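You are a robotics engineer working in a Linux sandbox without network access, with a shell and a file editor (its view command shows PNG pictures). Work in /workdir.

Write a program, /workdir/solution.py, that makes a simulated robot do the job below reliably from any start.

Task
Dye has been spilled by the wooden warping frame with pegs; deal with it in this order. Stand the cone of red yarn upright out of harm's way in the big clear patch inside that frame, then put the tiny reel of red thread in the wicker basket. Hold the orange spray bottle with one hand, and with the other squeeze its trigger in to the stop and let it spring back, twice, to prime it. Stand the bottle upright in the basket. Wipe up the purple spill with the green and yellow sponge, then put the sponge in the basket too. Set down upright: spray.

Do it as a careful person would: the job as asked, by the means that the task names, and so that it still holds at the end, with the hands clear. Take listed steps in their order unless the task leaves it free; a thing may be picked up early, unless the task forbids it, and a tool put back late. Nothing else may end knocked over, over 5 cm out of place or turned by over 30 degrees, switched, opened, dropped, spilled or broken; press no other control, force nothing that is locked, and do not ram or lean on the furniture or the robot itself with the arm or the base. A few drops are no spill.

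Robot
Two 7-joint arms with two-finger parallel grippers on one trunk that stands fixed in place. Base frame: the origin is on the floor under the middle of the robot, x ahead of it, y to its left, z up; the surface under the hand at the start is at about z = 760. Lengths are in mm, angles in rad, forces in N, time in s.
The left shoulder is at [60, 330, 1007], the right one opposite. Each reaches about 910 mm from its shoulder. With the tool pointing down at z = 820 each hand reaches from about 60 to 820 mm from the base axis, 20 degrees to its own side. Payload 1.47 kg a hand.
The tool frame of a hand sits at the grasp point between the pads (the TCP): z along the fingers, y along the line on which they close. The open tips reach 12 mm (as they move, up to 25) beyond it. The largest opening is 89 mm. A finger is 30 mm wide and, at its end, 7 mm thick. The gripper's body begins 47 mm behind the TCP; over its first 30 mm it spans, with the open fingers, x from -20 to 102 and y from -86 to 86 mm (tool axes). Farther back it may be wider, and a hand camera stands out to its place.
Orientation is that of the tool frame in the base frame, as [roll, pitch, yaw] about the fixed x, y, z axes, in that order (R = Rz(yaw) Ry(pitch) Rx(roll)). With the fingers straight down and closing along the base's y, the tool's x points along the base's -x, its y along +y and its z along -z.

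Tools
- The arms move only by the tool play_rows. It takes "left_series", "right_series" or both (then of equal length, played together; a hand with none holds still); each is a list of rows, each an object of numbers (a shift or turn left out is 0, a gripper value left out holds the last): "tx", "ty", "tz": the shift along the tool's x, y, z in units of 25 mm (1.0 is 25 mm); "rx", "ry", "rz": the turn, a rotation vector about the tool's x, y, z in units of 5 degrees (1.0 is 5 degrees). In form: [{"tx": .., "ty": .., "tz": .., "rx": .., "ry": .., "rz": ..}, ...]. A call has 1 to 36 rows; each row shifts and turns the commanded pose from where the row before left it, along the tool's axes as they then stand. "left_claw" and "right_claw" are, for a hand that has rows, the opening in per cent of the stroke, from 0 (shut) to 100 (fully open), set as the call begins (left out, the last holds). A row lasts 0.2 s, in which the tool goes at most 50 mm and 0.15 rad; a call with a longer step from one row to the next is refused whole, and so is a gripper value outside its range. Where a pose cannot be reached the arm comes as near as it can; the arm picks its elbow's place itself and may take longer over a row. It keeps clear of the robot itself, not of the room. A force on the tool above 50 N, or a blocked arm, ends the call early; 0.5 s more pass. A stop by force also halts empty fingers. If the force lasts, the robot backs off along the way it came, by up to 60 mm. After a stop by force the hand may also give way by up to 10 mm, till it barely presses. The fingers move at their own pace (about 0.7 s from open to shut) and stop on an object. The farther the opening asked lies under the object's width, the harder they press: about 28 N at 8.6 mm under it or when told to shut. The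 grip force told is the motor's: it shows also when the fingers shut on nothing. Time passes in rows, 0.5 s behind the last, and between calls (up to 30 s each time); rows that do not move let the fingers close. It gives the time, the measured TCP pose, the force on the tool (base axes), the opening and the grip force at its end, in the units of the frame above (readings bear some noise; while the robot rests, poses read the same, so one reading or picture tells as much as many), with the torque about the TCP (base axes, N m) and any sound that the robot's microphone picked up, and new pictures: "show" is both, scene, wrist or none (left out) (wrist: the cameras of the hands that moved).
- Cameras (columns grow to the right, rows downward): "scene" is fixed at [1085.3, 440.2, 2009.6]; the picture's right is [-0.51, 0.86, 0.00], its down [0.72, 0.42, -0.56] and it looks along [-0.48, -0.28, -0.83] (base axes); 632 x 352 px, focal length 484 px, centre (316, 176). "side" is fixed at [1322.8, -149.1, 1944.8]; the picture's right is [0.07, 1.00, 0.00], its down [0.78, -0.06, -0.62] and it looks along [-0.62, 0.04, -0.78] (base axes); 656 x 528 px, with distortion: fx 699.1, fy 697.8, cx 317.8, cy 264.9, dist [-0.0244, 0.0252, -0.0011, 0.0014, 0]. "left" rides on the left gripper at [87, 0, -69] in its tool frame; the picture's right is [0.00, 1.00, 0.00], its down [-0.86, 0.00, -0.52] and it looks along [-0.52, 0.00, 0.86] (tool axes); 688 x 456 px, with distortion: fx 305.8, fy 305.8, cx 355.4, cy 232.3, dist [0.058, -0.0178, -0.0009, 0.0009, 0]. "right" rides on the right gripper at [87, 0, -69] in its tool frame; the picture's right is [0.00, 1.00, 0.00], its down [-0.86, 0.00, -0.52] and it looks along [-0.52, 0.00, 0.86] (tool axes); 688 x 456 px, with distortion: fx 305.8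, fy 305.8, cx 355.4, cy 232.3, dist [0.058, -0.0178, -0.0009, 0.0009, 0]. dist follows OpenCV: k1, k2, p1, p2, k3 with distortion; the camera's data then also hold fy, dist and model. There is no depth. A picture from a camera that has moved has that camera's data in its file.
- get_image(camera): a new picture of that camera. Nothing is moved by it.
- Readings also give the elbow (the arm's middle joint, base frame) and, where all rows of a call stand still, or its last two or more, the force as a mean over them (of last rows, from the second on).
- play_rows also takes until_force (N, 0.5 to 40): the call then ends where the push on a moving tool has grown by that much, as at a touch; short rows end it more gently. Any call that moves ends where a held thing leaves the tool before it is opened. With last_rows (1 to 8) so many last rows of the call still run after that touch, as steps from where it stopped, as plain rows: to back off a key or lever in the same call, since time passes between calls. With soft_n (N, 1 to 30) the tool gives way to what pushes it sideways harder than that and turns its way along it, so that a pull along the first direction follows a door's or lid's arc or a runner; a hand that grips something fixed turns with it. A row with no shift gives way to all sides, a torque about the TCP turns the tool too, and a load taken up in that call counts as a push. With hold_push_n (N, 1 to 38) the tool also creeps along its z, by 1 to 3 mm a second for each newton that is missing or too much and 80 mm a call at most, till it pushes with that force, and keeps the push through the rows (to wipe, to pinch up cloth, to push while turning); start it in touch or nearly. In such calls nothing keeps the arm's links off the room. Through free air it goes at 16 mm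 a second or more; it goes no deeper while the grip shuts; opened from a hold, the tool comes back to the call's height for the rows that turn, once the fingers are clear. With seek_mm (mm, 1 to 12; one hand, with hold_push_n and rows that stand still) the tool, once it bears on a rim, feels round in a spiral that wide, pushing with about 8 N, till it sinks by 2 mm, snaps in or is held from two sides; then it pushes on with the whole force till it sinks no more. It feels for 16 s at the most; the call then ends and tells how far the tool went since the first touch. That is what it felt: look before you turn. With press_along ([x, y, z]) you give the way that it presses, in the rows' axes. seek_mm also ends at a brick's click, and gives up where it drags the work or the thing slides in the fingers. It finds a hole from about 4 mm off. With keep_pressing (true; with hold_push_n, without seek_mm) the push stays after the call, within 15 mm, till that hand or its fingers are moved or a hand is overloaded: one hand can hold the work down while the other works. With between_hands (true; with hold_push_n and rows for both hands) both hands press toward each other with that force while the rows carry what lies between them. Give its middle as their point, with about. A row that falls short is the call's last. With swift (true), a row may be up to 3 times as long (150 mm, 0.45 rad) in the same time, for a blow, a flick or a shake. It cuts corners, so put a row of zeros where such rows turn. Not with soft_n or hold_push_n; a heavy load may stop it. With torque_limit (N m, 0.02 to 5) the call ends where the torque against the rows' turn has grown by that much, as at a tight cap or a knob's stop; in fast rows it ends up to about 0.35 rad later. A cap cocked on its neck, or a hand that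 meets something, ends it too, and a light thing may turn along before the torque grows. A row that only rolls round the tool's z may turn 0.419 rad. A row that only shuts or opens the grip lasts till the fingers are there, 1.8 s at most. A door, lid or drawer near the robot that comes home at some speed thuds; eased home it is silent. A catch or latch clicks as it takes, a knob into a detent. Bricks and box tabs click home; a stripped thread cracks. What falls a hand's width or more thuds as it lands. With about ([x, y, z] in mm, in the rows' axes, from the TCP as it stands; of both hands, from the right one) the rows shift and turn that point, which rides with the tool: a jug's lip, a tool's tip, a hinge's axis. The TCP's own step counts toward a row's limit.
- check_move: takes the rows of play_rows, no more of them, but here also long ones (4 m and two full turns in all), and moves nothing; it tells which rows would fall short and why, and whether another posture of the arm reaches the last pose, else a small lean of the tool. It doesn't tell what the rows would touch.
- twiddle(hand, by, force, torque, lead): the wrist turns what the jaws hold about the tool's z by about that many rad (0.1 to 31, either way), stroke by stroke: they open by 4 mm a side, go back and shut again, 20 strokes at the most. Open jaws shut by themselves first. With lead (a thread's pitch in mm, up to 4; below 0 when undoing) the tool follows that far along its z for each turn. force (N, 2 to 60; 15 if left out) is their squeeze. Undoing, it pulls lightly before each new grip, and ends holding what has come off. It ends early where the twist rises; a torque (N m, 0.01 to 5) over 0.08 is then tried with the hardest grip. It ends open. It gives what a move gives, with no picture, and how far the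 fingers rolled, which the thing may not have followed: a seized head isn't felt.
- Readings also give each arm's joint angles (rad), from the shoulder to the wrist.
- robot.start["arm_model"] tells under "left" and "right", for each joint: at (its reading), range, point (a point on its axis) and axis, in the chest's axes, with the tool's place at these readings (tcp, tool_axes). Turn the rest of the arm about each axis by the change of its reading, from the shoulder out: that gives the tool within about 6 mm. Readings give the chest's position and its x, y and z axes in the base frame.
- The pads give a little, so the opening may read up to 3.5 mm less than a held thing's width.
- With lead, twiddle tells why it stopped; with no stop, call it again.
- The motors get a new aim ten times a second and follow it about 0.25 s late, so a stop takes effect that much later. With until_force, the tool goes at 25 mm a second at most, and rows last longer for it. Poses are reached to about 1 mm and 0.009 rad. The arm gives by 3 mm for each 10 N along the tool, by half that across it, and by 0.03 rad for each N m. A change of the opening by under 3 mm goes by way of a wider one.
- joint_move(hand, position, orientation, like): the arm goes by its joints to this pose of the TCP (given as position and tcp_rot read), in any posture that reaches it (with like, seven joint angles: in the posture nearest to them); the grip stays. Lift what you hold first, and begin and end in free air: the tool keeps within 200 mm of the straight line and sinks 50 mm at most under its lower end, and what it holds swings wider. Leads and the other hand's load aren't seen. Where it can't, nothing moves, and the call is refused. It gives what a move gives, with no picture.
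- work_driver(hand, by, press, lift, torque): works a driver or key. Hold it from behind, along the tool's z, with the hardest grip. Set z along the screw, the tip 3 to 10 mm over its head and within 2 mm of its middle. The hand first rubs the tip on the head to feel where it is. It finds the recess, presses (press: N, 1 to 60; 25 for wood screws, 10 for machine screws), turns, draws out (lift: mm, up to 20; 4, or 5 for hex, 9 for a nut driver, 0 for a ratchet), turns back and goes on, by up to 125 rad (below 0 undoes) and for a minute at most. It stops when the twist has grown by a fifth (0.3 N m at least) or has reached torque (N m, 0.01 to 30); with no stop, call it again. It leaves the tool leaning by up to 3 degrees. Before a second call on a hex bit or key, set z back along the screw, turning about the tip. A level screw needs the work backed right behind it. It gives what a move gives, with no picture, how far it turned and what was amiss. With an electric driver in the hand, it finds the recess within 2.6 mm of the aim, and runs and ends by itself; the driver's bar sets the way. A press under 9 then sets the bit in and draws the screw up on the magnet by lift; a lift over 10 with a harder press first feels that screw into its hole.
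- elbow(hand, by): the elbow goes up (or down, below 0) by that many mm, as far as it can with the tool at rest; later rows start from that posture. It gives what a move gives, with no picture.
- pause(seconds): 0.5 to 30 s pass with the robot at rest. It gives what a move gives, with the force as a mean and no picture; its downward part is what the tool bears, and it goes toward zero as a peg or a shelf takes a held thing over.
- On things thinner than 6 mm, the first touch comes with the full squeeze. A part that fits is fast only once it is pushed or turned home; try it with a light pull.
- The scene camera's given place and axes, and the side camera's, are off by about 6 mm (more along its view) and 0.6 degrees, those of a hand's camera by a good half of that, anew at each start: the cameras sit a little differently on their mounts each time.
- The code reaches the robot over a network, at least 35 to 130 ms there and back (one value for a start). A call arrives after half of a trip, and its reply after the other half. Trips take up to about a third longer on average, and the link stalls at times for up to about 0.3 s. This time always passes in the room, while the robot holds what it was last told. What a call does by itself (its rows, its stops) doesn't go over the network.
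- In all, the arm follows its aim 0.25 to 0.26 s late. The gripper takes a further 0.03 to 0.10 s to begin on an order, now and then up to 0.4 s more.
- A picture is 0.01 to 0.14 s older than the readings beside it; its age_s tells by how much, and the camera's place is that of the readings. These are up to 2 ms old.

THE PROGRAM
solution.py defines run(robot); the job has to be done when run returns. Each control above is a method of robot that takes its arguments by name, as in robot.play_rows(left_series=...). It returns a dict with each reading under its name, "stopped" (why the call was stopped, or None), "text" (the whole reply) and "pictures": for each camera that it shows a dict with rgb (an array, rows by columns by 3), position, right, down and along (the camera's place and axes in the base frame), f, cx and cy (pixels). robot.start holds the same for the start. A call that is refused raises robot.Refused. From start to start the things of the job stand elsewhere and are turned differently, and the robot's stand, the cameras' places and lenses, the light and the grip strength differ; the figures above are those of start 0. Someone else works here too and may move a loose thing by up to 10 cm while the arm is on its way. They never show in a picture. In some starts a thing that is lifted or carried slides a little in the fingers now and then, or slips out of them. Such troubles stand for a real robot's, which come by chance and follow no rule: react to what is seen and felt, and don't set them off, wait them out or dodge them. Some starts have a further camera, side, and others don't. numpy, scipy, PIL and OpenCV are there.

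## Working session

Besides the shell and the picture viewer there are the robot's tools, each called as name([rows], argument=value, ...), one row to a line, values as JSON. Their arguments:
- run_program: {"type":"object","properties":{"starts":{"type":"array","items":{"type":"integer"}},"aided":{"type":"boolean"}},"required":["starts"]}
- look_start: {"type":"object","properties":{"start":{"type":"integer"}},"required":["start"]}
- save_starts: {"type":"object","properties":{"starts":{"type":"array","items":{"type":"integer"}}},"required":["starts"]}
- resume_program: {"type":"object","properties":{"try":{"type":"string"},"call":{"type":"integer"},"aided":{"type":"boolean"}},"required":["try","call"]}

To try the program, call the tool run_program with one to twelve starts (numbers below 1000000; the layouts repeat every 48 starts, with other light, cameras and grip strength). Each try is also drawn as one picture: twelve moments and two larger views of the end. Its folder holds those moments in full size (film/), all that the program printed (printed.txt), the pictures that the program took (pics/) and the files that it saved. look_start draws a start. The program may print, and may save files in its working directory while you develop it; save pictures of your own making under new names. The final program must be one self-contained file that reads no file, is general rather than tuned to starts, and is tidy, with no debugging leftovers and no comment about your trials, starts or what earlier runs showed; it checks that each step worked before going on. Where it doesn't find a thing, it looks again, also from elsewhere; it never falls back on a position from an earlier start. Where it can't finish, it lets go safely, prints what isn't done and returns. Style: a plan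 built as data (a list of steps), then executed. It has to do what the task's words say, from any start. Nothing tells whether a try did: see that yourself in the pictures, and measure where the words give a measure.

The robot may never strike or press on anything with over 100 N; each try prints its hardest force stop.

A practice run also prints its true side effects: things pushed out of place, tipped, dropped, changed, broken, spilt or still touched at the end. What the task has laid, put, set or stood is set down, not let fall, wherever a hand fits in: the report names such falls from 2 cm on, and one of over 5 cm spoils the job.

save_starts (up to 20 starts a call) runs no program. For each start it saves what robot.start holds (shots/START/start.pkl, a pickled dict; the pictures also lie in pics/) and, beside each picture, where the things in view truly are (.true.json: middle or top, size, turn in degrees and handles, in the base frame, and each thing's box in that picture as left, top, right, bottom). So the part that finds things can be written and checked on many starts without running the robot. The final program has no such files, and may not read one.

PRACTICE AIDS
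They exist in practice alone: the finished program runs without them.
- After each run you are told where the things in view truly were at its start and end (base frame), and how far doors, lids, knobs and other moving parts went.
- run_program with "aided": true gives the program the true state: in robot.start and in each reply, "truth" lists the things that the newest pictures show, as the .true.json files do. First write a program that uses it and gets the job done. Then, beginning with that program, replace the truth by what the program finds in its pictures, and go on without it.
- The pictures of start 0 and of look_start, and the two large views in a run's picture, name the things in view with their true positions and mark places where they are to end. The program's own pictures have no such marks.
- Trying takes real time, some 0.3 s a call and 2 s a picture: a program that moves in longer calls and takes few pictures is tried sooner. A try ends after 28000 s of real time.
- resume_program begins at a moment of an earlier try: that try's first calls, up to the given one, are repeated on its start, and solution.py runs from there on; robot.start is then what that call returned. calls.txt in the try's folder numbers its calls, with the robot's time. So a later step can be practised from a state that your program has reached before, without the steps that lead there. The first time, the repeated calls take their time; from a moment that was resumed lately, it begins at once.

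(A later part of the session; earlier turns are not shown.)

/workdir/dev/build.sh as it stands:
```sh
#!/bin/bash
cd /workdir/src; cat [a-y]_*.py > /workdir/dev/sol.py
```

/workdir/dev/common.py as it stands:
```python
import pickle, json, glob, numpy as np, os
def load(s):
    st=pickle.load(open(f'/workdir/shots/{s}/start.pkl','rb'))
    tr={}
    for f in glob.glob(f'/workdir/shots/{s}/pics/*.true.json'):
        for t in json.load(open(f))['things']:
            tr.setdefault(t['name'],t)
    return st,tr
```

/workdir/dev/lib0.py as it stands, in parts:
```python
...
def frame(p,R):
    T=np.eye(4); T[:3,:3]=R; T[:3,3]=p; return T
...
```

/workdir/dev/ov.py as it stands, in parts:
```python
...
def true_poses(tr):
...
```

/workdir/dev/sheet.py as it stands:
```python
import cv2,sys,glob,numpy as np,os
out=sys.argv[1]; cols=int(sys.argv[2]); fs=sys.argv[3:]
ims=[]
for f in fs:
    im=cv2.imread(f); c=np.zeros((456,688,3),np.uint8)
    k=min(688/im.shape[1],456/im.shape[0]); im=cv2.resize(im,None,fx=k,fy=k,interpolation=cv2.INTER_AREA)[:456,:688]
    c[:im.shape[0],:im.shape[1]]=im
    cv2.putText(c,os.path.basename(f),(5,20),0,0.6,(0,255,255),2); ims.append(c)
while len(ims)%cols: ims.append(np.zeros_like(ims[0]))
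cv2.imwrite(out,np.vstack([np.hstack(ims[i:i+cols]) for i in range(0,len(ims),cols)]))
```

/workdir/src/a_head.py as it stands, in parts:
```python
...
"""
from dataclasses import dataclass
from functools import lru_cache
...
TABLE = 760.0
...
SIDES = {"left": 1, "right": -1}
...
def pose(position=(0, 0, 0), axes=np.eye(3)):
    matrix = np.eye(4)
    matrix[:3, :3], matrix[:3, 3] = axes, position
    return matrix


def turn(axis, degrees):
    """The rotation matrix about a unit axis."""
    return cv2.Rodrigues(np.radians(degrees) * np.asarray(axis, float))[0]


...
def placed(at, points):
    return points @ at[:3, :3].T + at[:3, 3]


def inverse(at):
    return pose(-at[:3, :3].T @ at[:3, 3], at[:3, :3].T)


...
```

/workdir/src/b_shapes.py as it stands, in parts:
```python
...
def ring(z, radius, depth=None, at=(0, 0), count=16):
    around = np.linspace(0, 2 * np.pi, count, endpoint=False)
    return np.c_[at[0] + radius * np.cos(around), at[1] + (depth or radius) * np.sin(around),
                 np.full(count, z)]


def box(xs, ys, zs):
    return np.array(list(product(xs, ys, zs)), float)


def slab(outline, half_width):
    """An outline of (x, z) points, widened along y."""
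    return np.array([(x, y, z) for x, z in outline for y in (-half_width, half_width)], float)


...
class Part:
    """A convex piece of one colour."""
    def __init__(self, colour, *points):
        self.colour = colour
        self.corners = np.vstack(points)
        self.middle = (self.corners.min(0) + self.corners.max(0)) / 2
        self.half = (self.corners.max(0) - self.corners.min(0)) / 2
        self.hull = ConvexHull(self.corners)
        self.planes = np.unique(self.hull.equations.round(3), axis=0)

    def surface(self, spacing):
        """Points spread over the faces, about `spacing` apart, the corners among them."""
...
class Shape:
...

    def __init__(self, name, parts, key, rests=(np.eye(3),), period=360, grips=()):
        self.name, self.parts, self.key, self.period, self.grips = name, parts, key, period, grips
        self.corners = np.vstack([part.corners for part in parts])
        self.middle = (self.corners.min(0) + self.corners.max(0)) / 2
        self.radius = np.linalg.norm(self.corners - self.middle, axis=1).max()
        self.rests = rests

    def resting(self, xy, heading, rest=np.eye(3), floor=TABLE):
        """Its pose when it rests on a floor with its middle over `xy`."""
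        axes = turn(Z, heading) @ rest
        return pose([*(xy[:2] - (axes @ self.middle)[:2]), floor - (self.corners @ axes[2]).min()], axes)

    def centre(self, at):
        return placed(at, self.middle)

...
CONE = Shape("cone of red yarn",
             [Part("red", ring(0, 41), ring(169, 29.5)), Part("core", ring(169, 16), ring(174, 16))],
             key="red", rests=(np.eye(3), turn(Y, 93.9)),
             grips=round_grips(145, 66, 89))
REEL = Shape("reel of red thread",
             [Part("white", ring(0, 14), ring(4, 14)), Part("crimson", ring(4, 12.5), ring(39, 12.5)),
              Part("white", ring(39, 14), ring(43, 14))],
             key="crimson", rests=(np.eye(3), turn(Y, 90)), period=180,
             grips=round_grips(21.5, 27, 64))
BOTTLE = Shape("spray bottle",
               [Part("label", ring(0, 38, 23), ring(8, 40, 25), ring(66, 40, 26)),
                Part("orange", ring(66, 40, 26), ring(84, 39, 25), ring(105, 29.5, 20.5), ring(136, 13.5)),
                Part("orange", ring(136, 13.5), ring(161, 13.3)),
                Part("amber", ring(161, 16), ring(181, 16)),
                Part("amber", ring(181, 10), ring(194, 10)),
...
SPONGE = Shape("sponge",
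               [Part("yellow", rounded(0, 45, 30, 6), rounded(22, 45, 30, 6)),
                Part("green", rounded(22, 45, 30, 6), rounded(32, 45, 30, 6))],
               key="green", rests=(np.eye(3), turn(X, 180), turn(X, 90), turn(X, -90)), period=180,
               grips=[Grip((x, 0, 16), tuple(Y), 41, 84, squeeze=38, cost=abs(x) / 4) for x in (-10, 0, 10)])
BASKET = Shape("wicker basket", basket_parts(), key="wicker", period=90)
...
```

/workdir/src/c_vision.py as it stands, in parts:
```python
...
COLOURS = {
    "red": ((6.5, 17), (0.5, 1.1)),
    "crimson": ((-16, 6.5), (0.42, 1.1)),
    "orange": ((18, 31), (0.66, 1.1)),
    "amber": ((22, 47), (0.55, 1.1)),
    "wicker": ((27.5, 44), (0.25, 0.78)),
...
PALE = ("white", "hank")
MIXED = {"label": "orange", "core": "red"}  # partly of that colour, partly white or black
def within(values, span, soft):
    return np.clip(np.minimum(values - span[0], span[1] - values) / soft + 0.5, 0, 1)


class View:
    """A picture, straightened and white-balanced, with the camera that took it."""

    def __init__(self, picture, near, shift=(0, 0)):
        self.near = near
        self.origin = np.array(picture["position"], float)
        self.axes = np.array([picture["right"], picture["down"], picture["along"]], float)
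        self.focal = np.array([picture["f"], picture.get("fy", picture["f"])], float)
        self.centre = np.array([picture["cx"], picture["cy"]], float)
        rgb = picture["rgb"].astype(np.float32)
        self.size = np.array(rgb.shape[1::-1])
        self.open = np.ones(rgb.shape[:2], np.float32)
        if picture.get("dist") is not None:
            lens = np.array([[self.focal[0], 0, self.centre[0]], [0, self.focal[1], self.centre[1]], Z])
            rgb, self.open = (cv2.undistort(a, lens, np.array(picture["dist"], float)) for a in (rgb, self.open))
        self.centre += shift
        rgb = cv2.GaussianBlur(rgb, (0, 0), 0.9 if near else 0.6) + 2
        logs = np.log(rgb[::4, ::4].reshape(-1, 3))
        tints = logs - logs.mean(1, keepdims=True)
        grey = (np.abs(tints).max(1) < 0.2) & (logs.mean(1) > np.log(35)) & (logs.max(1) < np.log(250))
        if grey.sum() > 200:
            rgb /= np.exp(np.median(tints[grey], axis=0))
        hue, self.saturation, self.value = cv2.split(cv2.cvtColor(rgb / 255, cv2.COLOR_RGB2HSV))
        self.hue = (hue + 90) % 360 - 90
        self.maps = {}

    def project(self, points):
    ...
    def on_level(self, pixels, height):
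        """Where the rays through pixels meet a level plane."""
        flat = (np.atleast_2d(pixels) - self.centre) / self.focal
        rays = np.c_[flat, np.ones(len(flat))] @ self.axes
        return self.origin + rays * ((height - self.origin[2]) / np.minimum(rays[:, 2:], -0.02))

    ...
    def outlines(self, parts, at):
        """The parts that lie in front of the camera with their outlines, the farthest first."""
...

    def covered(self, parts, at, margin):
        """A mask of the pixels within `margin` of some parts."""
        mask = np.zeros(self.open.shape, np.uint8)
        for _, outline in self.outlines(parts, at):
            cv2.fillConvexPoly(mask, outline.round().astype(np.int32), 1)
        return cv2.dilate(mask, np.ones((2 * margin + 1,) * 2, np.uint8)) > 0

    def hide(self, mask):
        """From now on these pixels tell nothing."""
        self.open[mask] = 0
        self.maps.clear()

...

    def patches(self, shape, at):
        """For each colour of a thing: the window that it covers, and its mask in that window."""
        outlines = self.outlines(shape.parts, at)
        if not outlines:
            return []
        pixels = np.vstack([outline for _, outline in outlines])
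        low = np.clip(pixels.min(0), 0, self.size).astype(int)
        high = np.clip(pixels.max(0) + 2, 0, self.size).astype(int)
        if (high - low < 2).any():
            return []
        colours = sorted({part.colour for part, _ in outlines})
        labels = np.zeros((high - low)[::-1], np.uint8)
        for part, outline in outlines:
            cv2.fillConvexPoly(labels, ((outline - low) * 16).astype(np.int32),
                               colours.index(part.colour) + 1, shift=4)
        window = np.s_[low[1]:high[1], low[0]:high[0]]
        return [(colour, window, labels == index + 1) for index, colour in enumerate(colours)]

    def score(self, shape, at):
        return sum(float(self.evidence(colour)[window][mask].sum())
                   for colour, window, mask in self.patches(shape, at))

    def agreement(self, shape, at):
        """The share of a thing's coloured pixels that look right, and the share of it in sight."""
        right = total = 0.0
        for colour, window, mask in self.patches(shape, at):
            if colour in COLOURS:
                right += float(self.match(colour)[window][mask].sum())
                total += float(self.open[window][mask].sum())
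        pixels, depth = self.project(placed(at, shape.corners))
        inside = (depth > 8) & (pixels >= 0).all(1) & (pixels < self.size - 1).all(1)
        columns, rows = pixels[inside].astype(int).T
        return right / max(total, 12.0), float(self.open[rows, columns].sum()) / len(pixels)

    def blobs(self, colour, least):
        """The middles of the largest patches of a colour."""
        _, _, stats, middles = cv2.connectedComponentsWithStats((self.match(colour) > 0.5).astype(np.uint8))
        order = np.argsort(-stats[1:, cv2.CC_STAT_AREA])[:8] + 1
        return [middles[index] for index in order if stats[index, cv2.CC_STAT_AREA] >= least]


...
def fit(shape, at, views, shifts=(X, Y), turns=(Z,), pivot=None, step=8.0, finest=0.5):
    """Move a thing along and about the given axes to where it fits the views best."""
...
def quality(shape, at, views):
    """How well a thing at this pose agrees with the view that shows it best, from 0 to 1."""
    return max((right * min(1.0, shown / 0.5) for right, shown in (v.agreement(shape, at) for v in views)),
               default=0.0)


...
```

View /workdir/start0/pics/000_side.png

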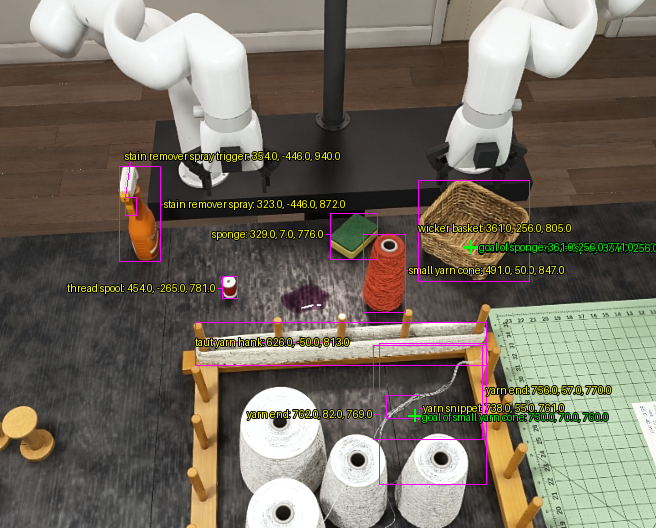

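```bash
cd /workdir/dev; ls ../shots/1/pics; python3 sheet.py s1.png 3 ../shots/1/pics/*scene.png ../shots/1/pics/*left.png ../shots/1/pics/*right.png ../shots/5/pics/*scene.png ../shots/5/pics/*left.png ../shots/5/pics/*right.png; python3 -c "
from common import *
st,tr=load(1)
print(st.keys())
print(st['arm_model'])
for k,v in tr.items(): print(k,v)
"
```

```text
000_left.json
000_left.png
000_left.true.json
000_right.json
000_right.png
000_right.true.json
000_scene.json
000_scene.png
000_scene.true.json
000_side.json
000_side.png
000_side.true.json
dict_keys(['stopped', 'text', 'clock', 'left_position', 'left_tcp_rot', 'left_contact_force', 'left_moment', 'left_gripper_width', 'left_grasp_force', 'left_joint angles', 'left_elbow', 'right_position', 'right_tcp_rot', 'right_contact_force', 'right_moment', 'right_gripper_width', 'right_grasp_force', 'right_joint angles', 'right_elbow', 'chest position', 'chest axes', 'pictures', 'arm_model'])
{'left': {'at': [0.94003, -0.44349, -0.30264, 2.03418, -0.12881, 1.53345, -2.47139], 'range': [[-3.05433, 3.05433], [-2.02458, 2.05949], [-3.05433, 3.05433], [-0.05236, 3.15905], [-3.05433, 3.05433], [-1.65806, 3.10669], [-3.05433, 3.05433]], 'point': [[60.0, 330.0, 0.0], [60.0, 330.0, 0.0], [-14.2, 431.5, 264.6], [25.2, 404.2, 286.2], [301.9, 197.7, 350.2], [301.9, 197.7, 350.2], [361.5, 150.5, 253.2]], 'axis': [[0.0, 0.0, -1.0], [0.8076, 0.5897, 0.0], [0.2531, -0.3466, -0.9032], [0.6121, 0.7803, -0.1279], [-0.7833, 0.6206, 0.0372], [0.621, 0.7838, 0.0005], [-0.0005, -0.0003, 1.0]], 'slides': [False, False, False, False, False, False, False], 'tcp': [361.5, 150.6, 103.4], 'tool_axes': [[-1.0, -0.0001, -0.0005], [-0.0001, 1.0, 0.0003], [0.0005, 0.0003, -1.0]]}, 'right': {'at': [1.01281, -0.42883, -0.35011, 2.01778, -0.14382, 1.52978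, -2.44329], 'range': [[-3.05433, 3.05433], [-2.02458, 2.05949], [-3.05433, 3.05433], [-0.05236, 3.15905], [-3.05433, 3.05433], [-1.65806, 3.10669], [-3.05433, 3.05433]], 'point': [[60.0, -330.0, 0.0], [60.0, -330.0, 0.0], [-4.5, -433.3, 266.5], [34.5, -404.8, 287.0], [306.2, -191.4, 349.6], [306.2, -191.4, 349.6], [364.5, -142.5, 252.6]], 'axis': [[0.0, 0.0, 1.0], [-0.8483, 0.5295, 0.0], [-0.2202, -0.3527, 0.9095], [-0.6316, 0.762, 0.1426], [0.7655, 0.6421, -0.0409], [-0.6427, 0.7661, -0.0005], [0.0005, -0.0003, -1.0]], 'slides': [False, False, False, False, False, False, False], 'tcp': [364.6, -142.6, 102.8], 'tool_axes': [[-1.0, 0.0003, -0.0005], [0.0003, 1.0, -0.0003], [0.0005, -0.0003, -1.0]]}}
small yarn cone {'name': 'small yarn cone', 'centre': [412.0, -28.0, 847.0], 'size': [82.0, 82.0, 174.0], 'yaw': 103.0, 'tilt': 0, 'foot_top_z': [760.0, 934.0], 'box': [308, 231, 340, 292]}
space inside the warping board {'name': 'space inside the warping board', 'top': [800.0, 120.0, 760.0], 'size': [170.0, 140.0], 'yaw': -90.0}
thread spool {'name': 'thread spool', 'centre': [506.0, -148.0, 781.0], 'size': [28.0, 28.0, 43.0], 'yaw': -147.0, 'tilt': 0, 'foot_top_z': [760.0, 803.0], 'box': [272, 247, 283, 264]}
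wicker basket {'name': 'wicker basket', 'centre': [436.0, 306.0, 805.0], 'size': [190.0, 190.0, 90.0], 'yaw': 69.0, 'tilt': 0, 'foot_top_z': [760.0, 850.0], 'box': [322, 333, 405, 415]}
stain remover spray {'name': 'stain remover spray', 'centre': [397.0, -426.0, 872.0], 'size': [99.0, 52.0, 225.0], 'yaw': -28.0, 'tilt': 0, 'foot_top_z': [760.0, 985.0], 'box': [265, 126, 299, 192]}
stain remover spray trigger {'name': 'stain remover spray trigger', 'centre': [370.0, -412.0, 940.0], 'handles': [[364.0, -409.0, 935.0]], 'moves': 'turns', 'axis': [-0.46, -0.89, 0.0], 'pivot': [374.0, -414.0, 963.0], 'now': -0.0, 'shut_open': [0.0, 20.0], 'box': [290, 138, 295, 150]}
basket {'name': 'basket', 'top': [436.0, 306.0, 768.0], 'size': [132.0, 132.0], 'yaw': 69.0}
sponge {'name': 'sponge', 'centre': [444.0, 130.0, 776.0], 'corners': [[491.0, 156.0, 777.0], [402.0, 163.0, 789.0], [397.0, 103.0, 777.0], [486.0, 97.0, 763.0]], 'top_z': 792.0, 'box': [312, 311, 354, 344]}
```

View /workdir/dev/s1.png

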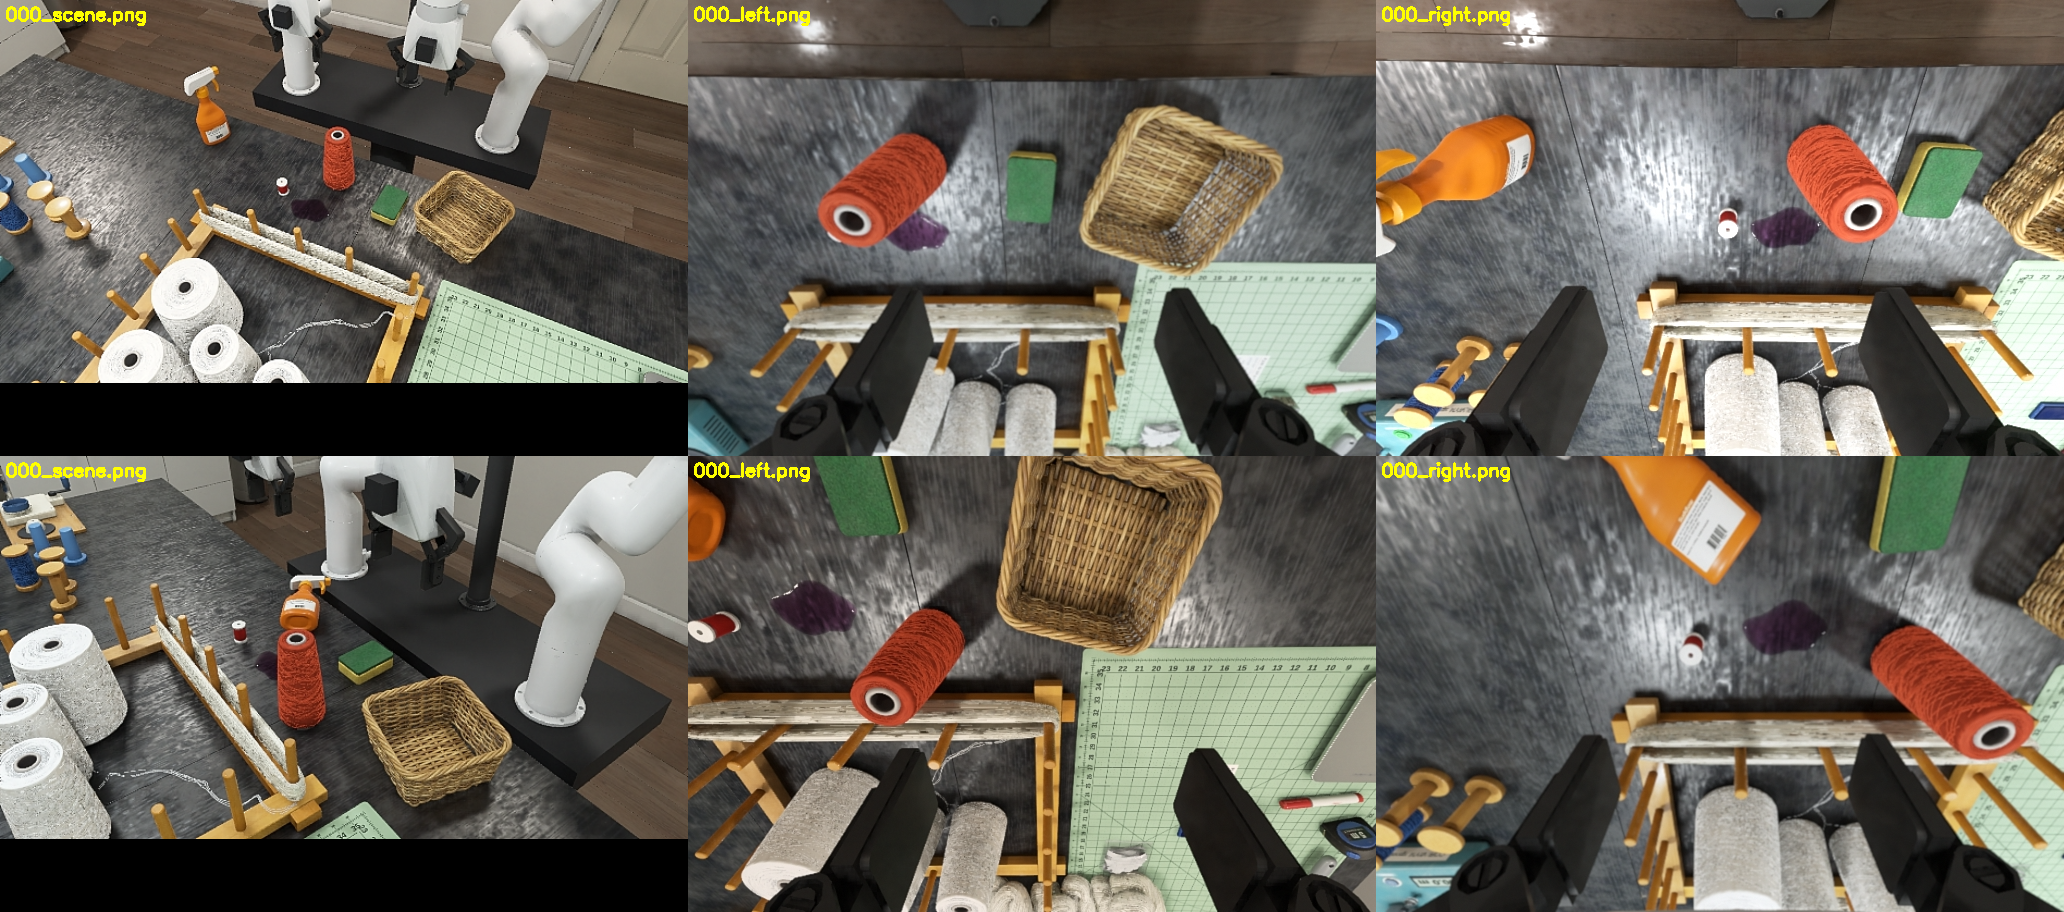

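```bash
cd /workdir; ls runs/*/*.pkl; ls runs/00[4-7]_start0/pics | head -100 | grep -c png; cat runs/007_start0/printed.txt | cut -c1-220 | head -60; cat runs/007_start0/calls.txt | head -20
```

```text
runs/004_start0/log.pkl
runs/005_start0/log.pkl
runs/006_start0/log.pkl
runs/007_start0/log.pkl
47
right -> [ 350. -330. 1100.] err [-0.9 -0.4  0.6] 0.2 q [1.351, -1.059, -0.681, 2.157, -0.613, 1.864, -2.37] F [-0.1, -0.5, -1.0] w 89.2 stop None []
left -> [ 329.    7. 1080.] err [ 0.  -0.5 -0.4] 0.32 q [1.672, -0.265, -0.686, 1.927, -0.175, 1.422, -1.065] F [-0.7, 0.3, 0.0] w 89.0 stop None []
left -> [ 329.    7. 1080.] err [-0.6  0.3  0.4] 0.1 q [1.485, -0.236, -0.532, 1.927, -0.122, 1.421, 0.199] F [-0.2, -0.7, 0.5] w 89.0 stop None []
left -> [329.   7. 870.] err [ 1.8  2.  -0.1] 0.21 q [1.482, -0.03, -0.611, 2.37, -0.026, 0.798, 0.103] F [0.0, -0.2, 0.2] w 89.0 stop None []
left -> [329.   7. 791.] err [ 3.1  0.7 -1.2] 0.21 q [1.429, 0.195, -0.546, 2.421, 0.187, 0.564, -0.054] F [0.1, 0.3, 0.3] w 89.0 stop None []
left claw 58 w 58.9 gf 3.5 F [-0.8, 0.1, 1.7] [0.1, -0.5, -0.4] None
    {'name': 'sponge', 'centre': [331.0, 8.0, 776.0], 'corners': [[384.0, -2.0, 763.0], [321.0, 61.0, 763.0], [278.0, 19.0, 763.0], [341.0, -45.0, 763.0]], 'top_z': 792.0}
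left claw 52 w 53.6 gf 6.2 F [-0.5, -0.7, 4.1] [-0.1, -0.1, 0.1] None
    {'name': 'sponge', 'centre': [331.0, 8.0, 776.0], 'corners': [[384.0, -2.0, 763.0], [321.0, 61.0, 763.0], [278.0, 18.0, 763.0], [341.0, -45.0, 763.0]], 'top_z': 792.0}
left claw 46 w 48.5 gf 7.7 F [1.0, 1.4, 4.4] [0.2, 0.0, 1.0] None
    {'name': 'sponge', 'centre': [331.0, 8.0, 776.0], 'corners': [[384.0, -2.0, 763.0], [321.0, 61.0, 763.0], [278.0, 18.0, 763.0], [341.0, -44.0, 763.0]], 'top_z': 792.0}
left claw 40 w 42.6 gf 9.8 F [-0.9, -0.8, 4.3] [0.3, 0.5, -0.3] None
    {'name': 'sponge', 'centre': [331.0, 8.0, 776.0], 'corners': [[383.0, -1.0, 763.0], [322.0, 61.0, 764.0], [279.0, 17.0, 763.0], [340.0, -44.0, 764.0]], 'top_z': 792.0}
left -> [329.   7. 831.] err [-0.5  0.1 -0.8] 0.15 q [1.447, 0.072, -0.569, 2.407, 0.063, 0.677, 0.042] F [-0.5, 0.2, -0.5] w 42.2 stop None []
[-0.02, 0.04, 0.11]
    {'name': 'sponge', 'centre': [328.0, 8.0, 810.0], 'corners': [[380.0, 0.0, 798.0], [320.0, 61.0, 798.0], [276.0, 16.0, 797.0], [336.0, -44.0, 797.0]], 'top_z': 828.0}
left -> [ 400. -100.  840.] err [0.5 1.4 0.4] 0.45 q [1.461, 0.489, -0.63, 1.876, 0.367, 0.894, 0.646] F [-0.9, 0.4, -0.2] w 42.2 stop None []
right -> [ 350. -330. 1100.] err [-0.4  0.1  0.1] 0.36 q [0.89, -0.803, -0.538, 2.197, -0.38, 1.66, -1.11] F [-0.2, -0.3, 0.0] w 89.2 stop None []
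right -> [ 350. -330. 1100.] err [ 0.3  0.  -0.1] 0.23 q [0.449, -0.663, -0.293, 2.208, -0.18, 1.581, 0.213] F [-0.2, -1.2, -0.7] w 89.2 stop None []
right -> [ 350. -330. 1100.] err [-0.3  0.3 -0.4] 0.19 q [0.026, -0.628, -0.017, 2.215, -0.009, 1.557, 1.583] F [0.0, -0.4, 0.3] w 89.2 stop None []
right -> [ 430. -330.  900.] err [-0.3 -0.1  1.5] 0.23 q [0.105, -0.208, -0.276, 2.47, 0.354, 0.963, 1.192] F [-0.1, -0.7, -0.1] w 89.2 stop None []
left -> [ 400. -110.  800.] err [0.8 0.4 0.9] 0.19 q [1.424, 0.579, -0.576, 1.859, 0.422, 0.826, 0.634] F [-0.1, -0.8, 0.0] w 42.2 stop None []
left -> [ 400. -110.  780.] err [ 0.7 -0.9 15.5] 0.23 q [1.417, 0.592, -0.565, 1.855, 0.428, 0.817, 0.632] F [0.5, 0.5, 1.5] w 42.2 stop stopped in row 5 (left hand): the force on the tool changed by as much as was asked
    {'name': 'sponge', 'centre': [399.0, -111.0, 777.0], 'corners': [[443.0, -141.0, 764.0], [442.0, -79.0, 765.0], [356.0, -80.0, 765.0], [357.0, -142.0, 764.0]], 'top_z': 793.0}
clock: 39.7
left_position: [400.5, -110.1, 792.6]
left_tcp_rot: [3.136, 0.002, 0.002]
left_contact_force: [0.4, -0.9, 3.8]
left_mean force: [0.12, 0.13, 3.33]
left_moment: [0.0, -0.01, 0.0]
left_gripper_width: 42.3
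left_grasp_force: 9.6
left_joint angles: [1.414, 0.595, -0.562, 1.861, 0.431, 0.806, 0.628]
left_elbow: [116.6, 135.2, 1225.2]
right_position: [429.2, -330.1, 900.7]
right_tcp_rot: [3.14, 0.349, -1.575]
right_contact_force: [-0.6, -0.5, -0.5]
right_mean force: [0.2, 0.05, 0.08]
right_moment: [-0.01, 0.03, 0.02]
right_gripper_width: 89.2
right_grasp_force: 0.1
right_joint angles: [0.103, -0.209, -0.276, 2.475, 0.354, 0.958, 1.192]
right_elbow: [49.4, -344.1, 1304.5]
left joints allow a turn about the tool's z of: [4.538, -2.793]
chest position: [-0.1, -0.0, 1007.0]
chest axes: [[1.0, 0.0, 0.0001], [0.0, 1.0, 0.0], [-0.0001, 0.0, 1.0]]
    {'name': 'sponge', 'centre': [399.0, -110.0, 776.0], 'corners': [[443.0, -141.0, 764.0], [442.0, -79.0, 764.0], [356.0, -80.0, 764.0], [356.0, -141.0, 763.0]], 'top_z': 792.0}
clock: 42.6
left_position: [508.4, -111.9, 790.9]
left_tcp_rot: [-3.142, 0.002, -0.004]
left_contact_force: [-3.6, 0.5, 6.0]
left_moment: [-0.04, 0.08, -0.03]
left_gripper_width: 42.3
left_grasp_force: 9.8
left_joint angles: [1.155, 0.813, -0.508, 1.478, 0.445, 0.967, 0.522]
left_elbow: [181.4, 117.0, 1175.8]
right_position: [429.0, -330.1, 900.7]
right_tcp_rot: [3.14, 0.349, -1.575]
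right_contact_force: [1.3, -0.3, -0.3]
right_moment: [-0.02, 0.03, 0.0]
1 1.4 s play_rows
2 3.8 s play_rows
3 6.6 s play_rows
4 8.5 s play_rows
5 8.6 s get_image
6 12.4 s play_rows
7 13.8 s play_rows
8 13.9 s get_image
9 14.9 s play_rows
10 15.0 s get_image
11 16.5 s play_rows
12 16.6 s get_image
13 18.1 s play_rows
14 18.2 s get_image
15 19.4 s play_rows
16 21.0 s pause
17 21.1 s get_image
18 23.1 s play_rows
19 26.5 s play_rows
20 29.9 s play_rows
```

```bash
cd /workdir/src; python3 - <<'EOF'
import re
s=open('c_vision.py').read()
a=s.index('    def hide(self, mask):'); b=s.index('    def patches(self, shape, at):')
s=s[:a]+'''    def without(self, bodies, margin):
        """This view with nothing to tell where some (parts, pose) pairs lie, or within `margin` pixels."""
        mask = np.zeros(self.open.shape, np.uint8)
        for parts, at in bodies:
            for _, outline in self.outlines(parts, at):
                cv2.fillConvexPoly(mask, outline.round().astype(np.int32), 1)
        view = copy(self)
        view.open = self.open * (1 - cv2.dilate(mask, np.ones((2 * margin + 1,) * 2, np.uint8)))
        return view

    def match(self, colour):
        """How well each pixel has a colour, from 0 to 1."""
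        if colour not in self.matches:
            if colour in PALE:
                match = within(self.saturation, (-1, 0.2), 0.08) * within(self.value, (0.56, 9), 0.2)
            else:
                hues, saturations = COLOURS[MIXED.get(colour, colour)]
                match = (within(self.hue, hues, 3) * within(self.saturation, saturations, 0.12)
                         * within(self.value, (0.09, 9), 0.05))
            self.matches[colour] = match
        return self.matches[colour]

    def evidence(self, colour):
        """How much each pixel speaks for or against a part of this colour lying there."""
        if colour not in self.evidences:
            match = self.match(colour)
            other_thing = np.maximum(within(self.saturation, (0.3, 9), 0.1), self.match("white"))
            against = (1 - match) * (1 - 0.6 * other_thing)
            if colour in MIXED:
                against *= (1 - self.match("white")) * (colour != "core")
            self.evidences[colour] = (0.5 if colour in PALE else 1.0) * (match - against)
        return self.evidences[colour]

'''+s[b:]
a=s.index('    def covered(self'); b=s.index('    def without(self')
s=s[:a]+s[b:]
s=s.replace("        self.maps = {}\n","        self.matches, self.evidences = {}, {}\n")
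s=s.replace("def __init__(self, picture, near, shift=(0, 0)):","def __init__(self, picture, near):").replace("        self.centre += shift\n","")
s=s.replace("float(self.evidence(colour)[window][mask].sum())","float(self.evidence(colour)[window][mask] @ self.open[window][mask])")
s=s.replace("float(self.match(colour)[window][mask].sum())","float(self.match(colour)[window][mask] @ self.open[window][mask])")
s=s.replace("""        _, _, stats, middles = cv2.connectedComponentsWithStats((self.match(colour) > 0.5).astype(np.uint8))
""","""        mask = (self.match(colour) * self.open > 0.5).astype(np.uint8)
        _, _, stats, middles = cv2.connectedComponentsWithStats(mask)
""")
open('c_vision.py','w').write(s)
h=open('a_head.py').read()
h=h.replace("from dataclasses import","from copy import copy\nfrom dataclasses import")
open('a_head.py','w').write(h)
EOF
cat > d_body.py <<'EOF'
# --------------------------------------------------------------------------------- the robot's body

WRIST_BEHIND, WRIST_ASIDE, ARM_LENGTH = 247.0, 76.0, 649.0
CAMERA = np.array([87.0, 0.0, -69.0])


def finger_reach(opening):
    """How far the fingertips stand out beyond the TCP."""
    return float(np.interp(opening, (24, 55, 89), (24.5, 21, 12)))


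@lru_cache
def hand_parts(opening):
    """The gripper and its camera, in the tool frame."""
    pad, tip = opening / 2, finger_reach(opening)
    knuckle = (np.interp(opening, (24, 55, 89), (62, 74, 87)), -np.interp(opening, (24, 55, 89), (43, 53, 68)))
    finger = [(pad, tip), (pad + 7, tip), (pad + 13, tip - 12), (pad + 13, tip - 40), (pad, tip - 40)]
    link = [(pad, tip - 40), (pad + 14, tip - 39), (pad + 33, tip - 56), knuckle, (50, -95), (15, -75)]
    parts = [Part("hand", [(x, side * y, z) for x in (-15, 15) for y, z in outline])
             for side in (1, -1) for outline in (finger, link)]
    return parts + [
        Part("hand", box((-25, 25), (-30, 30), (-47,)), box((-37, 37), (-52, 52), (-85, -155))),
        Part("hand", box((-60, -30), (-20, 20), (-84, -121))),
        Part("hand", slab([(97, -67), (110, -87), (85, -103), (36, -128), (36, -112), (72, -79)], 16)),
        Part("hand", ring(-155, 50, count=8), ring(-190, 50, count=8))]


@lru_cache
def hand_points(opening):
    return np.vstack([part.surface(7 if index < 4 else 11) for index, part in enumerate(hand_parts(opening))])


@lru_cache
def thing_points(shape):
    return np.vstack([part.surface(8) for part in shape.parts])


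FOREARM = Part("arm", box((-45, 220), (-65, 65), (-187, -230)))
FOREARM_POINTS = FOREARM.surface(20)


def clearance(points, bodies, enough=30.0):
    """The least distance, up to `enough`, from points to (parts, pose) pairs; negative inside them."""
    for parts, at in bodies:
        local = placed(inverse(at), points)
        low, high = local.min(0) - enough, local.max(0) + enough
        for part in parts:
            if (part.middle + part.half > low).all() and (part.middle - part.half < high).all():
                near = local[(np.abs(local - part.middle) < part.half + max(enough, 0)).all(1)]
                if len(near):
                    enough = min(enough, (near @ part.planes[:, :3].T + part.planes[:, 3]).max(1).min())
    return enough


EOF
cat > e_find.py <<'EOF'
# ---------------------------------------------------------------------------------- finding things

def within_reach(point):
    return 120 < point[0] < 900 and -720 < point[1] < 470


def guesses_for(shape, views, floor_at):
    """Resting poses wherever a patch of the thing's colour lies."""
    spots = []
    for view in views:
        for pixel in view.blobs(shape.key, 8 if shape is REEL else 40):
            spot = view.on_level(pixel, TABLE + min(shape.middle[2], 60))[0]
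            if within_reach(spot) and all(np.linalg.norm(spot - other) > shape.radius / 4 for other in spots):
                spots.append(spot)
    return [[shape.resting(spot, heading, rest, floor_at(spot)) for spot in spots
             for heading in range(0, shape.period, 30)[:1 if shape.spins(rest) else None]]
            for rest in shape.rests]


def settle(shape, at, views, **steps):
    """Fit a thing that slides and turns on its floor."""
    return fit(shape, at, views, turns=() if shape.spins(at) else (Z,), **steps)


def search(shape, views, floor_at):
    """The resting pose that fits best anywhere in the views, with its score."""
    found = []
    for guesses in guesses_for(shape, views, floor_at):
        guesses.sort(key=lambda at: -sum(view.score(shape, at) for view in views))
        found += [settle(shape, at, views, step=16, finest=4) for at in guesses[:4]]
    found.sort(key=lambda entry: -entry[1])
    return max((settle(shape, at, views, step=4) for at, _ in found[:3]), key=lambda entry: entry[1],
               default=(None, 0.0))


EOF
python3 - <<'EOF'
s=open('/workdir/src/b_shapes.py').read()
s=s.replace('''    def centre(self, at):''','''    def spins(self, axes):
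        """Whether it looks the same however it is turned on its floor."""
        return self.round and abs(axes[2, 2]) > 0.99

    def centre(self, at):''')
s=s.replace("rests=(np.eye(3),), period=360, grips=()):","rests=(np.eye(3),), period=360, grips=(), round=False):").replace("        self.rests = rests\n","        self.rests, self.round = rests, round\n")
s=s.replace('turn(Y, 93.9)),','turn(Y, 93.9)), round=True,').replace('turn(Y, 90)), period=180,','turn(Y, 90)), period=180, round=True,')
open('/workdir/src/b_shapes.py','w').write(s)
EOF
cd ../dev; ./build.sh; cat > t1.py <<'EOF'
from ov import *
import sys,time
def tcp(st,h): return pose(st[h+'_position'],Rotation.from_euler('xyz',st[h+'_tcp_rot']).as_matrix())
def views_of(st):
    hands=[(hand_parts(89),tcp(st,h)) for h in SIDES]
    return [View(st['pictures'][c],c!='scene').without(hands,3 if c=='scene' else 10) for c in ('scene','left','right')]
if __name__=='__main__':
  for s in range(int(sys.argv[1]),int(sys.argv[2])):
    st,tr=load(s); T=true_poses(tr); V=views_of(st); known={}; line=f'{s:2d} '
    for shape in (CONE,BOTTLE,BASKET,SPONGE,REEL):
        t0=time.time()
        vs=[v.without([(o.parts,a) for o,a in known.items() if o is not BASKET],2) for v in V]
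        at,sc=search(shape,vs,lambda p:TABLE)
        if at is None: line+=f'| {shape.name[:4]} none '; continue
        known[shape]=at; q=quality(shape,at,vs)
        if shape in T:
            d=shape.centre(at)-shape.centre(T[shape]); y=np.degrees(np.arctan2(*(T[shape][:3,:3].T@at[:3,:3])[1::-1,0])); y=0 if shape.round else (y+shape.period/2)%shape.period-shape.period/2
            bad='!!' if np.linalg.norm(d)>10 or abs(y)>8 or at[2,2]<.99 else '  '
            line+=f'| {shape.name[:4]} {d[0]:4.0f} {d[1]:4.0f} {y:4.0f} q{q:.2f} {time.time()-t0:.1f}s{bad}'
        else: line+=f'| {shape.name[:4]} {shape.centre(at).round()} {at[2,2]:.1f} q{q:.2f}'
    print(line,flush=True)
EOF
(python3 t1.py 0 30 > /tmp/a.txt &  python3 t1.py 30 60 > /tmp/b.txt; wait); cat /tmp/a.txt /tmp/b.txt
```

```text
 0 | cone    3   -2    0 q0.87 0.2s  | spra    3   -2    8 q0.37 1.5s  | wick    4   -2    0 q0.98 0.4s  | spon    4   -2   -0 q0.89 0.4s  | reel   17   -9    0 q0.46 0.2s!!
 1 | cone   -2    3    0 q0.86 0.3s  | spra   -8   -8    2 q0.86 1.6s!!| wick   -1    0   -1 q0.89 0.4s  | spon   -4    3    0 q0.92 0.4s  | reel   -6   -1    0 q0.66 0.2s  
 2 | cone   -2    0    0 q0.87 0.2s  | spra   -5    9   -0 q0.91 1.9s  | wick   -7    6    1 q0.98 0.6s  | spon   -5    1   -1 q0.93 0.6s  | reel   -3   -5    0 q0.81 0.2s  
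 3 | cone    5    0    0 q0.82 0.3s  | spra   10    6 -178 q0.88 2.0s!!| wick    0    3   -1 q0.99 0.4s  | spon   -1    2    2 q0.94 0.4s  | reel    0    2    0 q0.73 0.2s  
 4 | cone    1    4    0 q0.89 0.2s  | spra    0   -8    0 q0.91 1.2s  | wick    2   -1    1 q0.93 0.5s  | spon    3    4    1 q0.94 0.5s  | reel    5    2    0 q0.65 0.3s  
 5 | cone   -1    3    0 q0.88 0.4s  | spra [ 318. -152.  872.] 1.0 q0.52| wick   -2    3    0 q0.99 0.5s  | spon   -1    0    2 q0.94 0.4s  | reel    0   -1    0 q0.81 0.2s  
 6 | cone    2   -3    0 q0.89 0.2s  | spra    3   -3    2 q0.89 1.6s  | wick    0   -4   -0 q0.98 0.4s  | spon    0   -2   -1 q0.96 0.4s  | reel    1   -3    0 q0.76 0.1s  
 7 | cone   -1    0    0 q0.90 0.2s  | spra   -1    3    1 q0.90 1.5s  | wick   -3   -1    0 q0.99 0.3s  | spon   -2   -2   -1 q0.94 0.4s  | reel   -1   -4    0 q0.78 0.2s  
 8 | cone    2   -1    0 q0.89 0.2s  | spra   -2   -3   -1 q0.94 1.5s  | wick   -4    0   -0 q0.99 0.6s  | spon   -3   -2   -0 q0.93 0.5s  | reel    1   -4    0 q0.50 0.2s  
 9 | cone   -4   -1    0 q0.87 0.3s  | spra    0    1    0 q0.83 2.0s  | wick   -9   -3    2 q0.99 0.5s  | spon   -5   -2   -0 q0.89 0.4s  | reel   -5   -4    0 q0.67 0.2s  
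10 | cone   -4    4    0 q0.89 0.2s  | spra   -7   -2    1 q0.85 1.6s  | wick   -4    2    1 q0.97 0.5s  | spon   -1    6   -0 q0.94 0.5s  | reel    1    9    0 q0.80 0.2s  
11 | cone   -2   -0    0 q0.92 0.3s  | spra   -2    0   -1 q0.89 1.8s  | wick   -5    1   -1 q0.98 0.5s  | spon   -4    3    0 q0.95 0.4s  | reel   -3    1    0 q0.74 0.2s  
12 | cone   -1   -2    0 q0.91 0.2s  | spra    2  -21  178 q0.58 1.4s!!| wick   -6   -2   -1 q0.96 0.4s  | spon   -5   -2   -0 q0.94 0.4s  | reel   -2   -6    0 q0.82 0.2s  
13 | cone   -0    0    0 q0.89 0.2s  | spra   -2    3    1 q0.87 1.5s  | wick   -4    0   -1 q0.98 0.4s  | spon   -2    0   -0 q0.96 0.4s  | reel  -26  -16    0 q0.68 0.1s!!
14 | cone   -2    1    0 q0.89 0.2s  | spra   -4    5   -2 q0.90 1.7s  | wick   -2   -0   -1 q0.97 0.4s  | spon   -3    1    0 q0.95 0.4s  | reel   -1    2    0 q0.80 0.2s  
15 | cone    3    1    0 q0.90 0.3s  | spra    3    4   -1 q0.92 2.1s  | wick    2   -0   -0 q0.97 0.4s  | spon    2   -1    0 q0.94 0.4s  | reel    4   -3    0 q0.80 0.2s  
16 | cone   -0    3    0 q0.84 0.2s  | spra    1    2   -0 q0.85 1.5s  | wick   -2    1   -1 q0.97 0.4s  | spon    0    4   -1 q0.96 0.6s  | reel    2    1    0 q0.31 0.2s  
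17 | cone   -0   -2    0 q0.94 0.3s  | spra    2   -6    0 q0.87 1.9s  | wick   -2   -3    0 q0.99 0.4s  | spon   -2    0    1 q0.95 0.4s  | reel   -1   -1    0 q0.69 0.2s  
18 | cone   -2   -1    0 q0.99 0.2s  | spra   -1   -1   -0 q0.96 1.5s  | wick   -4    1   -1 q0.99 0.3s  | spon   -2   -1    1 q0.95 0.3s  | reel   -2   -1    0 q0.82 0.2s  
19 | cone   -3   -0    0 q0.91 0.2s  | spra    0    5   -2 q0.86 1.2s  | wick   -3    0   -0 q0.97 0.3s  | spon   -1   -0    1 q0.95 0.3s  | reel    1    4    0 q0.45 0.2s  
20 | cone   -1   -4    0 q0.88 0.2s  | spra    3   -5   -1 q0.84 1.5s  | wick   -6   -2    1 q0.98 0.4s  | spon   -1   -2    0 q0.93 0.4s  | reel   -0   -5    0 q0.71 0.1s  
21 | cone   -3   -0    0 q0.88 0.2s  | spra   -2   -3    1 q0.82 1.3s  | wick    1   -4   -0 q0.99 0.3s  | spon    0   -2   -1 q0.93 0.3s  | reel    2   -3    0 q0.75 0.1s  
22 | cone   -2    1    0 q0.89 0.2s  | spra   -4   -7   -3 q0.87 1.4s  | wick   -4   -2    0 q0.98 0.3s  | spon   -4    2    0 q0.97 0.4s  | reel   -3    1    0 q0.75 0.1s  
23 | cone    1    3    0 q0.88 0.2s  | spra   -1    6   -2 q0.90 1.4s  | wick    1    5   -0 q0.99 0.5s  | spon   -0    4   -2 q1.00 0.5s  | reel    0    4    0 q0.79 0.3s  
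24 | cone    1   -0    0 q0.96 0.2s  | spra   -1  -17 -180 q0.80 1.4s!!| wick   -2   -2   -0 q0.98 0.3s  | spon   -1    0    0 q0.96 0.3s  | reel    2   -1    0 q0.71 0.1s  
25 | cone    2    3    0 q0.91 0.2s  | spra    1  -10    3 q0.95 1.3s!!| wick    0    1   -0 q0.97 0.4s  | spon   -2   -1    1 q0.97 0.3s  | reel    2    2    0 q0.65 0.2s  
26 | cone    0   -2    0 q0.87 0.2s  | spra    2   -4    6 q0.72 1.4s  | wick    2   -4   -0 q0.99 0.5s  | spon    2   -2    1 q0.95 0.4s  | reel   -1   -3    0 q0.43 0.2s  
27 | cone   -0   -2    0 q0.79 0.2s  | spra    1   -5   -1 q0.68 1.5s  | wick   -2   -1   -0 q0.99 0.3s  | spon   -1   -1   -0 q0.97 0.4s  | reel    0   -4    0 q0.76 0.2s  
28 | cone    6    1    0 q0.77 0.1s  | spra   -4  -13 -178 q0.80 1.2s!!| wick    3   -0    2 q0.99 0.3s  | spon    3   -0    1 q0.90 0.4s  | reel    4    2    0 q0.67 0.2s  
29 | cone    2   -1    0 q0.89 0.2s  | spra    1    2   -2 q0.92 1.6s  | wick   -1   -3    1 q0.98 0.4s  | spon    2   -4    2 q0.92 0.4s  | reel    2   -2    0 q0.63 0.1s  
30 | cone   -1   -1    0 q0.88 0.2s  | spra   -2    6    0 q0.80 1.8s  | wick   -2   -4   -0 q1.00 0.6s  | spon   -2    2   -1 q0.93 0.5s  | reel   -1   -0    0 q0.65 0.2s  
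31 | cone   -2   -1    0 q0.88 0.2s  | spra   -4   -2   -1 q0.99 1.6s  | wick   -4    1    2 q0.98 0.4s  | spon   -1   -1   -1 q0.98 0.4s  | reel   -8  -26    0 q0.37 0.1s!!
32 | cone    0   -2    0 q0.88 0.1s  | spra   -5    4   -3 q0.90 1.5s  | wick   -1   -2   -0 q0.99 0.3s  | spon   -1   -4   -1 q0.94 0.3s  | reel    1   -2    0 q0.71 0.1s  
33 | cone   -1    3    0 q0.93 0.2s  | spra   -1   -1   -1 q0.94 1.4s  | wick    1    1   -0 q0.99 0.3s  | spon   -0    3   -0 q0.96 0.4s  | reel    2    1    0 q0.68 0.1s  
34 | cone   -1    1    0 q0.97 0.1s  | spra    8   -8  176 q0.77 1.2s!!| wick   -8    2    1 q0.97 0.3s  | spon   -1    3    1 q0.92 0.5s  | reel   -2   -0    0 q0.83 0.2s  
35 | cone   -1    2    0 q0.90 0.2s  | spra   -4    4   -3 q0.91 1.4s  | wick   -4    0   -0 q0.99 0.4s  | spon   -3    0    1 q0.97 0.4s  | reel   -2    2    0 q0.44 0.2s  
36 | cone    5   -5    0 q0.95 0.2s  | spra   14  -14  170 q0.81 1.5s!!| wick    2   -2    0 q0.97 0.3s  | spon    0   -3    1 q0.93 0.4s  | reel    2   -3    0 q0.57 0.2s  
37 | cone    6   -4    0 q0.88 0.2s  | spra   13   -6    1 q0.96 1.4s!!| wick    2   -4   -0 q0.98 0.4s  | spon    4   -4   -0 q0.95 0.4s  | reel    3   -6    0 q0.76 0.2s  
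38 | cone   -2   -1    0 q0.88 0.2s  | spra   -1   -3    0 q0.90 1.7s  | wick   -2   -1   -0 q0.79 0.4s  | spon   -0   -4    1 q0.96 0.5s  | reel    1   -7    0 q0.72 0.2s  
39 | cone    2    3    0 q0.88 0.2s  | spra    3   -4   -2 q0.85 1.8s  | wick    0    2    0 q0.98 0.4s  | spon    0   -1    3 q0.93 0.3s  | reel    3    1    0 q0.71 0.2s  
40 | cone    5    1    0 q0.93 0.2s  | spra    7   -6   -1 q0.86 1.8s  | wick    0   -0   -1 q0.97 0.6s  | spon    3   -1   -0 q0.94 0.5s  | reel    4   -8    0 q0.73 0.2s  
41 | cone   -2    1    0 q0.88 0.3s  | spra   -3   -2   -1 q0.92 2.5s  | wick   -3   -1   -0 q0.97 0.6s  | spon   -3    1    0 q0.93 0.5s  | reel   -1    1    0 q0.81 0.3s  
42 | cone   -3    1    0 q0.85 0.3s  | spra   -0   -9    1 q0.90 2.2s  | wick   -2   -2   -0 q0.99 0.5s  | spon   -0    1    3 q0.89 0.5s  | reel   -5   -1    0 q0.45 0.2s  
43 | cone   -3   -0    0 q0.90 0.2s  | spra   -2    0    1 q0.89 1.3s  | wick   -3   -2   -0 q0.98 0.3s  | spon   -2    2   -1 q0.95 0.4s  | reel   -3   -1    0 q0.54 0.2s  
44 | cone    5   -3    0 q0.89 0.2s  | spra    2    0   -1 q0.83 1.5s  | wick   -2    1   -0 q0.98 0.4s  | spon    3   -3   -1 q0.97 0.4s  | reel   -3   -1    0 q0.76 0.3s  
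45 | cone    1    5    0 q0.90 0.2s  | spra   -2    4    1 q0.79 1.6s  | wick   -0    1   -0 q0.99 0.6s  | spon    1    2   -0 q0.94 0.6s  | reel    5    2    0 q0.79 0.2s  
46 | cone    4   -3    0 q0.86 0.3s  | spra    7   -1   -4 q0.85 1.8s  | wick    6   -1   -0 q0.98 0.4s  | spon    4   -2    1 q0.97 0.5s  | reel    1    4    0 q0.33 0.1s  
47 | cone    0   -0    0 q0.88 0.2s  | spra   -3    0   -1 q0.92 1.6s  | wick   -4    2    2 q0.98 0.4s  | spon   -1    1    2 q0.92 0.4s  | reel   -4   -1    0 q0.70 0.2s  
48 | cone   -0    1    0 q0.90 0.2s  | spra    4   -0   -1 q0.93 2.0s  | wick   -4   -1    1 q0.99 0.6s  | spon   -1    1    1 q0.95 0.6s  | reel   -2   -4    0 q0.71 0.2s  
49 | cone   -1   -0    0 q0.87 0.3s  | spra   13  -12 -170 q0.86 1.9s!!| wick    1   -7   -0 q0.96 0.4s  | spon    0   -4   -0 q0.94 0.4s  | reel   -2   -3    0 q0.68 0.1s  
50 | cone    3    1    0 q0.91 0.2s  | spra   -0   -3    0 q0.93 1.5s  | wick   -0    2   -1 q0.98 0.3s  | spon   -0   -1   -0 q0.94 0.4s  | reel    3   -3    0 q0.77 0.2s  
51 | cone    0    5    0 q0.89 0.2s  | spra    6   19 -179 q0.95 1.4s!!| wick    0   -2    0 q0.98 0.3s  | spon    1    1    1 q0.91 0.3s  | reel    2    4    0 q0.65 0.1s  
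52 | cone   -2    3    0 q0.88 0.2s  | spra   -0   -3    3 q0.96 1.4s  | wick   -1    2   -1 q0.98 0.4s  | spon   -2    5    1 q0.98 0.4s  | reel   -1    1    0 q0.14 0.1s  
53 | cone   -2   -0    0 q0.88 0.2s  | spra [ 295. -183.  782.] -0.1 q0.57| wick   -1    3   -1 q0.93 0.4s  | spon   -3    0    1 q0.97 0.4s  | reel   -9   -9    0 q0.74 0.1s!!
54 | cone   -0    4    0 q0.90 0.2s  | spra   -1   -3   -1 q0.92 1.5s  | wick   -4    0   -1 q0.96 0.5s  | spon   -3    3   -1 q0.97 0.5s  | reel   -1    4    0 q0.65 0.2s  
55 | cone   -7   -1    0 q0.88 0.2s  | spra   -6    3    3 q0.88 1.4s  | wick   -4    4    0 q0.98 0.3s  | spon   -2   -6   -1 q0.93 0.3s  | reel   -2    3    0 q0.68 0.2s  
56 | cone    0    2    0 q0.87 0.2s  | spra   -0    3   -2 q0.85 1.3s  | wick   -2    0    2 q0.95 0.3s  | spon   -1    3    1 q0.95 0.4s  | reel   -0    2    0 q0.66 0.2s  
57 | cone    5    1    0 q0.90 0.2s  | spra   -1   -8    2 q0.90 1.5s  | wick    1   -0   -0 q0.95 0.3s  | spon    2   -2   -0 q0.97 0.4s  | reel    3   -5    0 q0.78 0.2s  
58 | cone   -1    1    0 q0.85 0.2s  | spra    0    2    2 q0.95 1.5s  | wick   -5    3    0 q0.97 0.4s  | spon   -1    1    1 q0.95 0.4s  | reel   -1   -2    0 q0.80 0.1s  
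59 | cone   -0   -0    0 q0.88 0.2s  | spra   -7   -7   -2 q0.94 1.7s  | wick   -0   -1   -1 q0.99 0.4s  | spon   -0   -2    0 q0.96 0.4s  | reel    1   -5    0 q0.85 0.2s  
```

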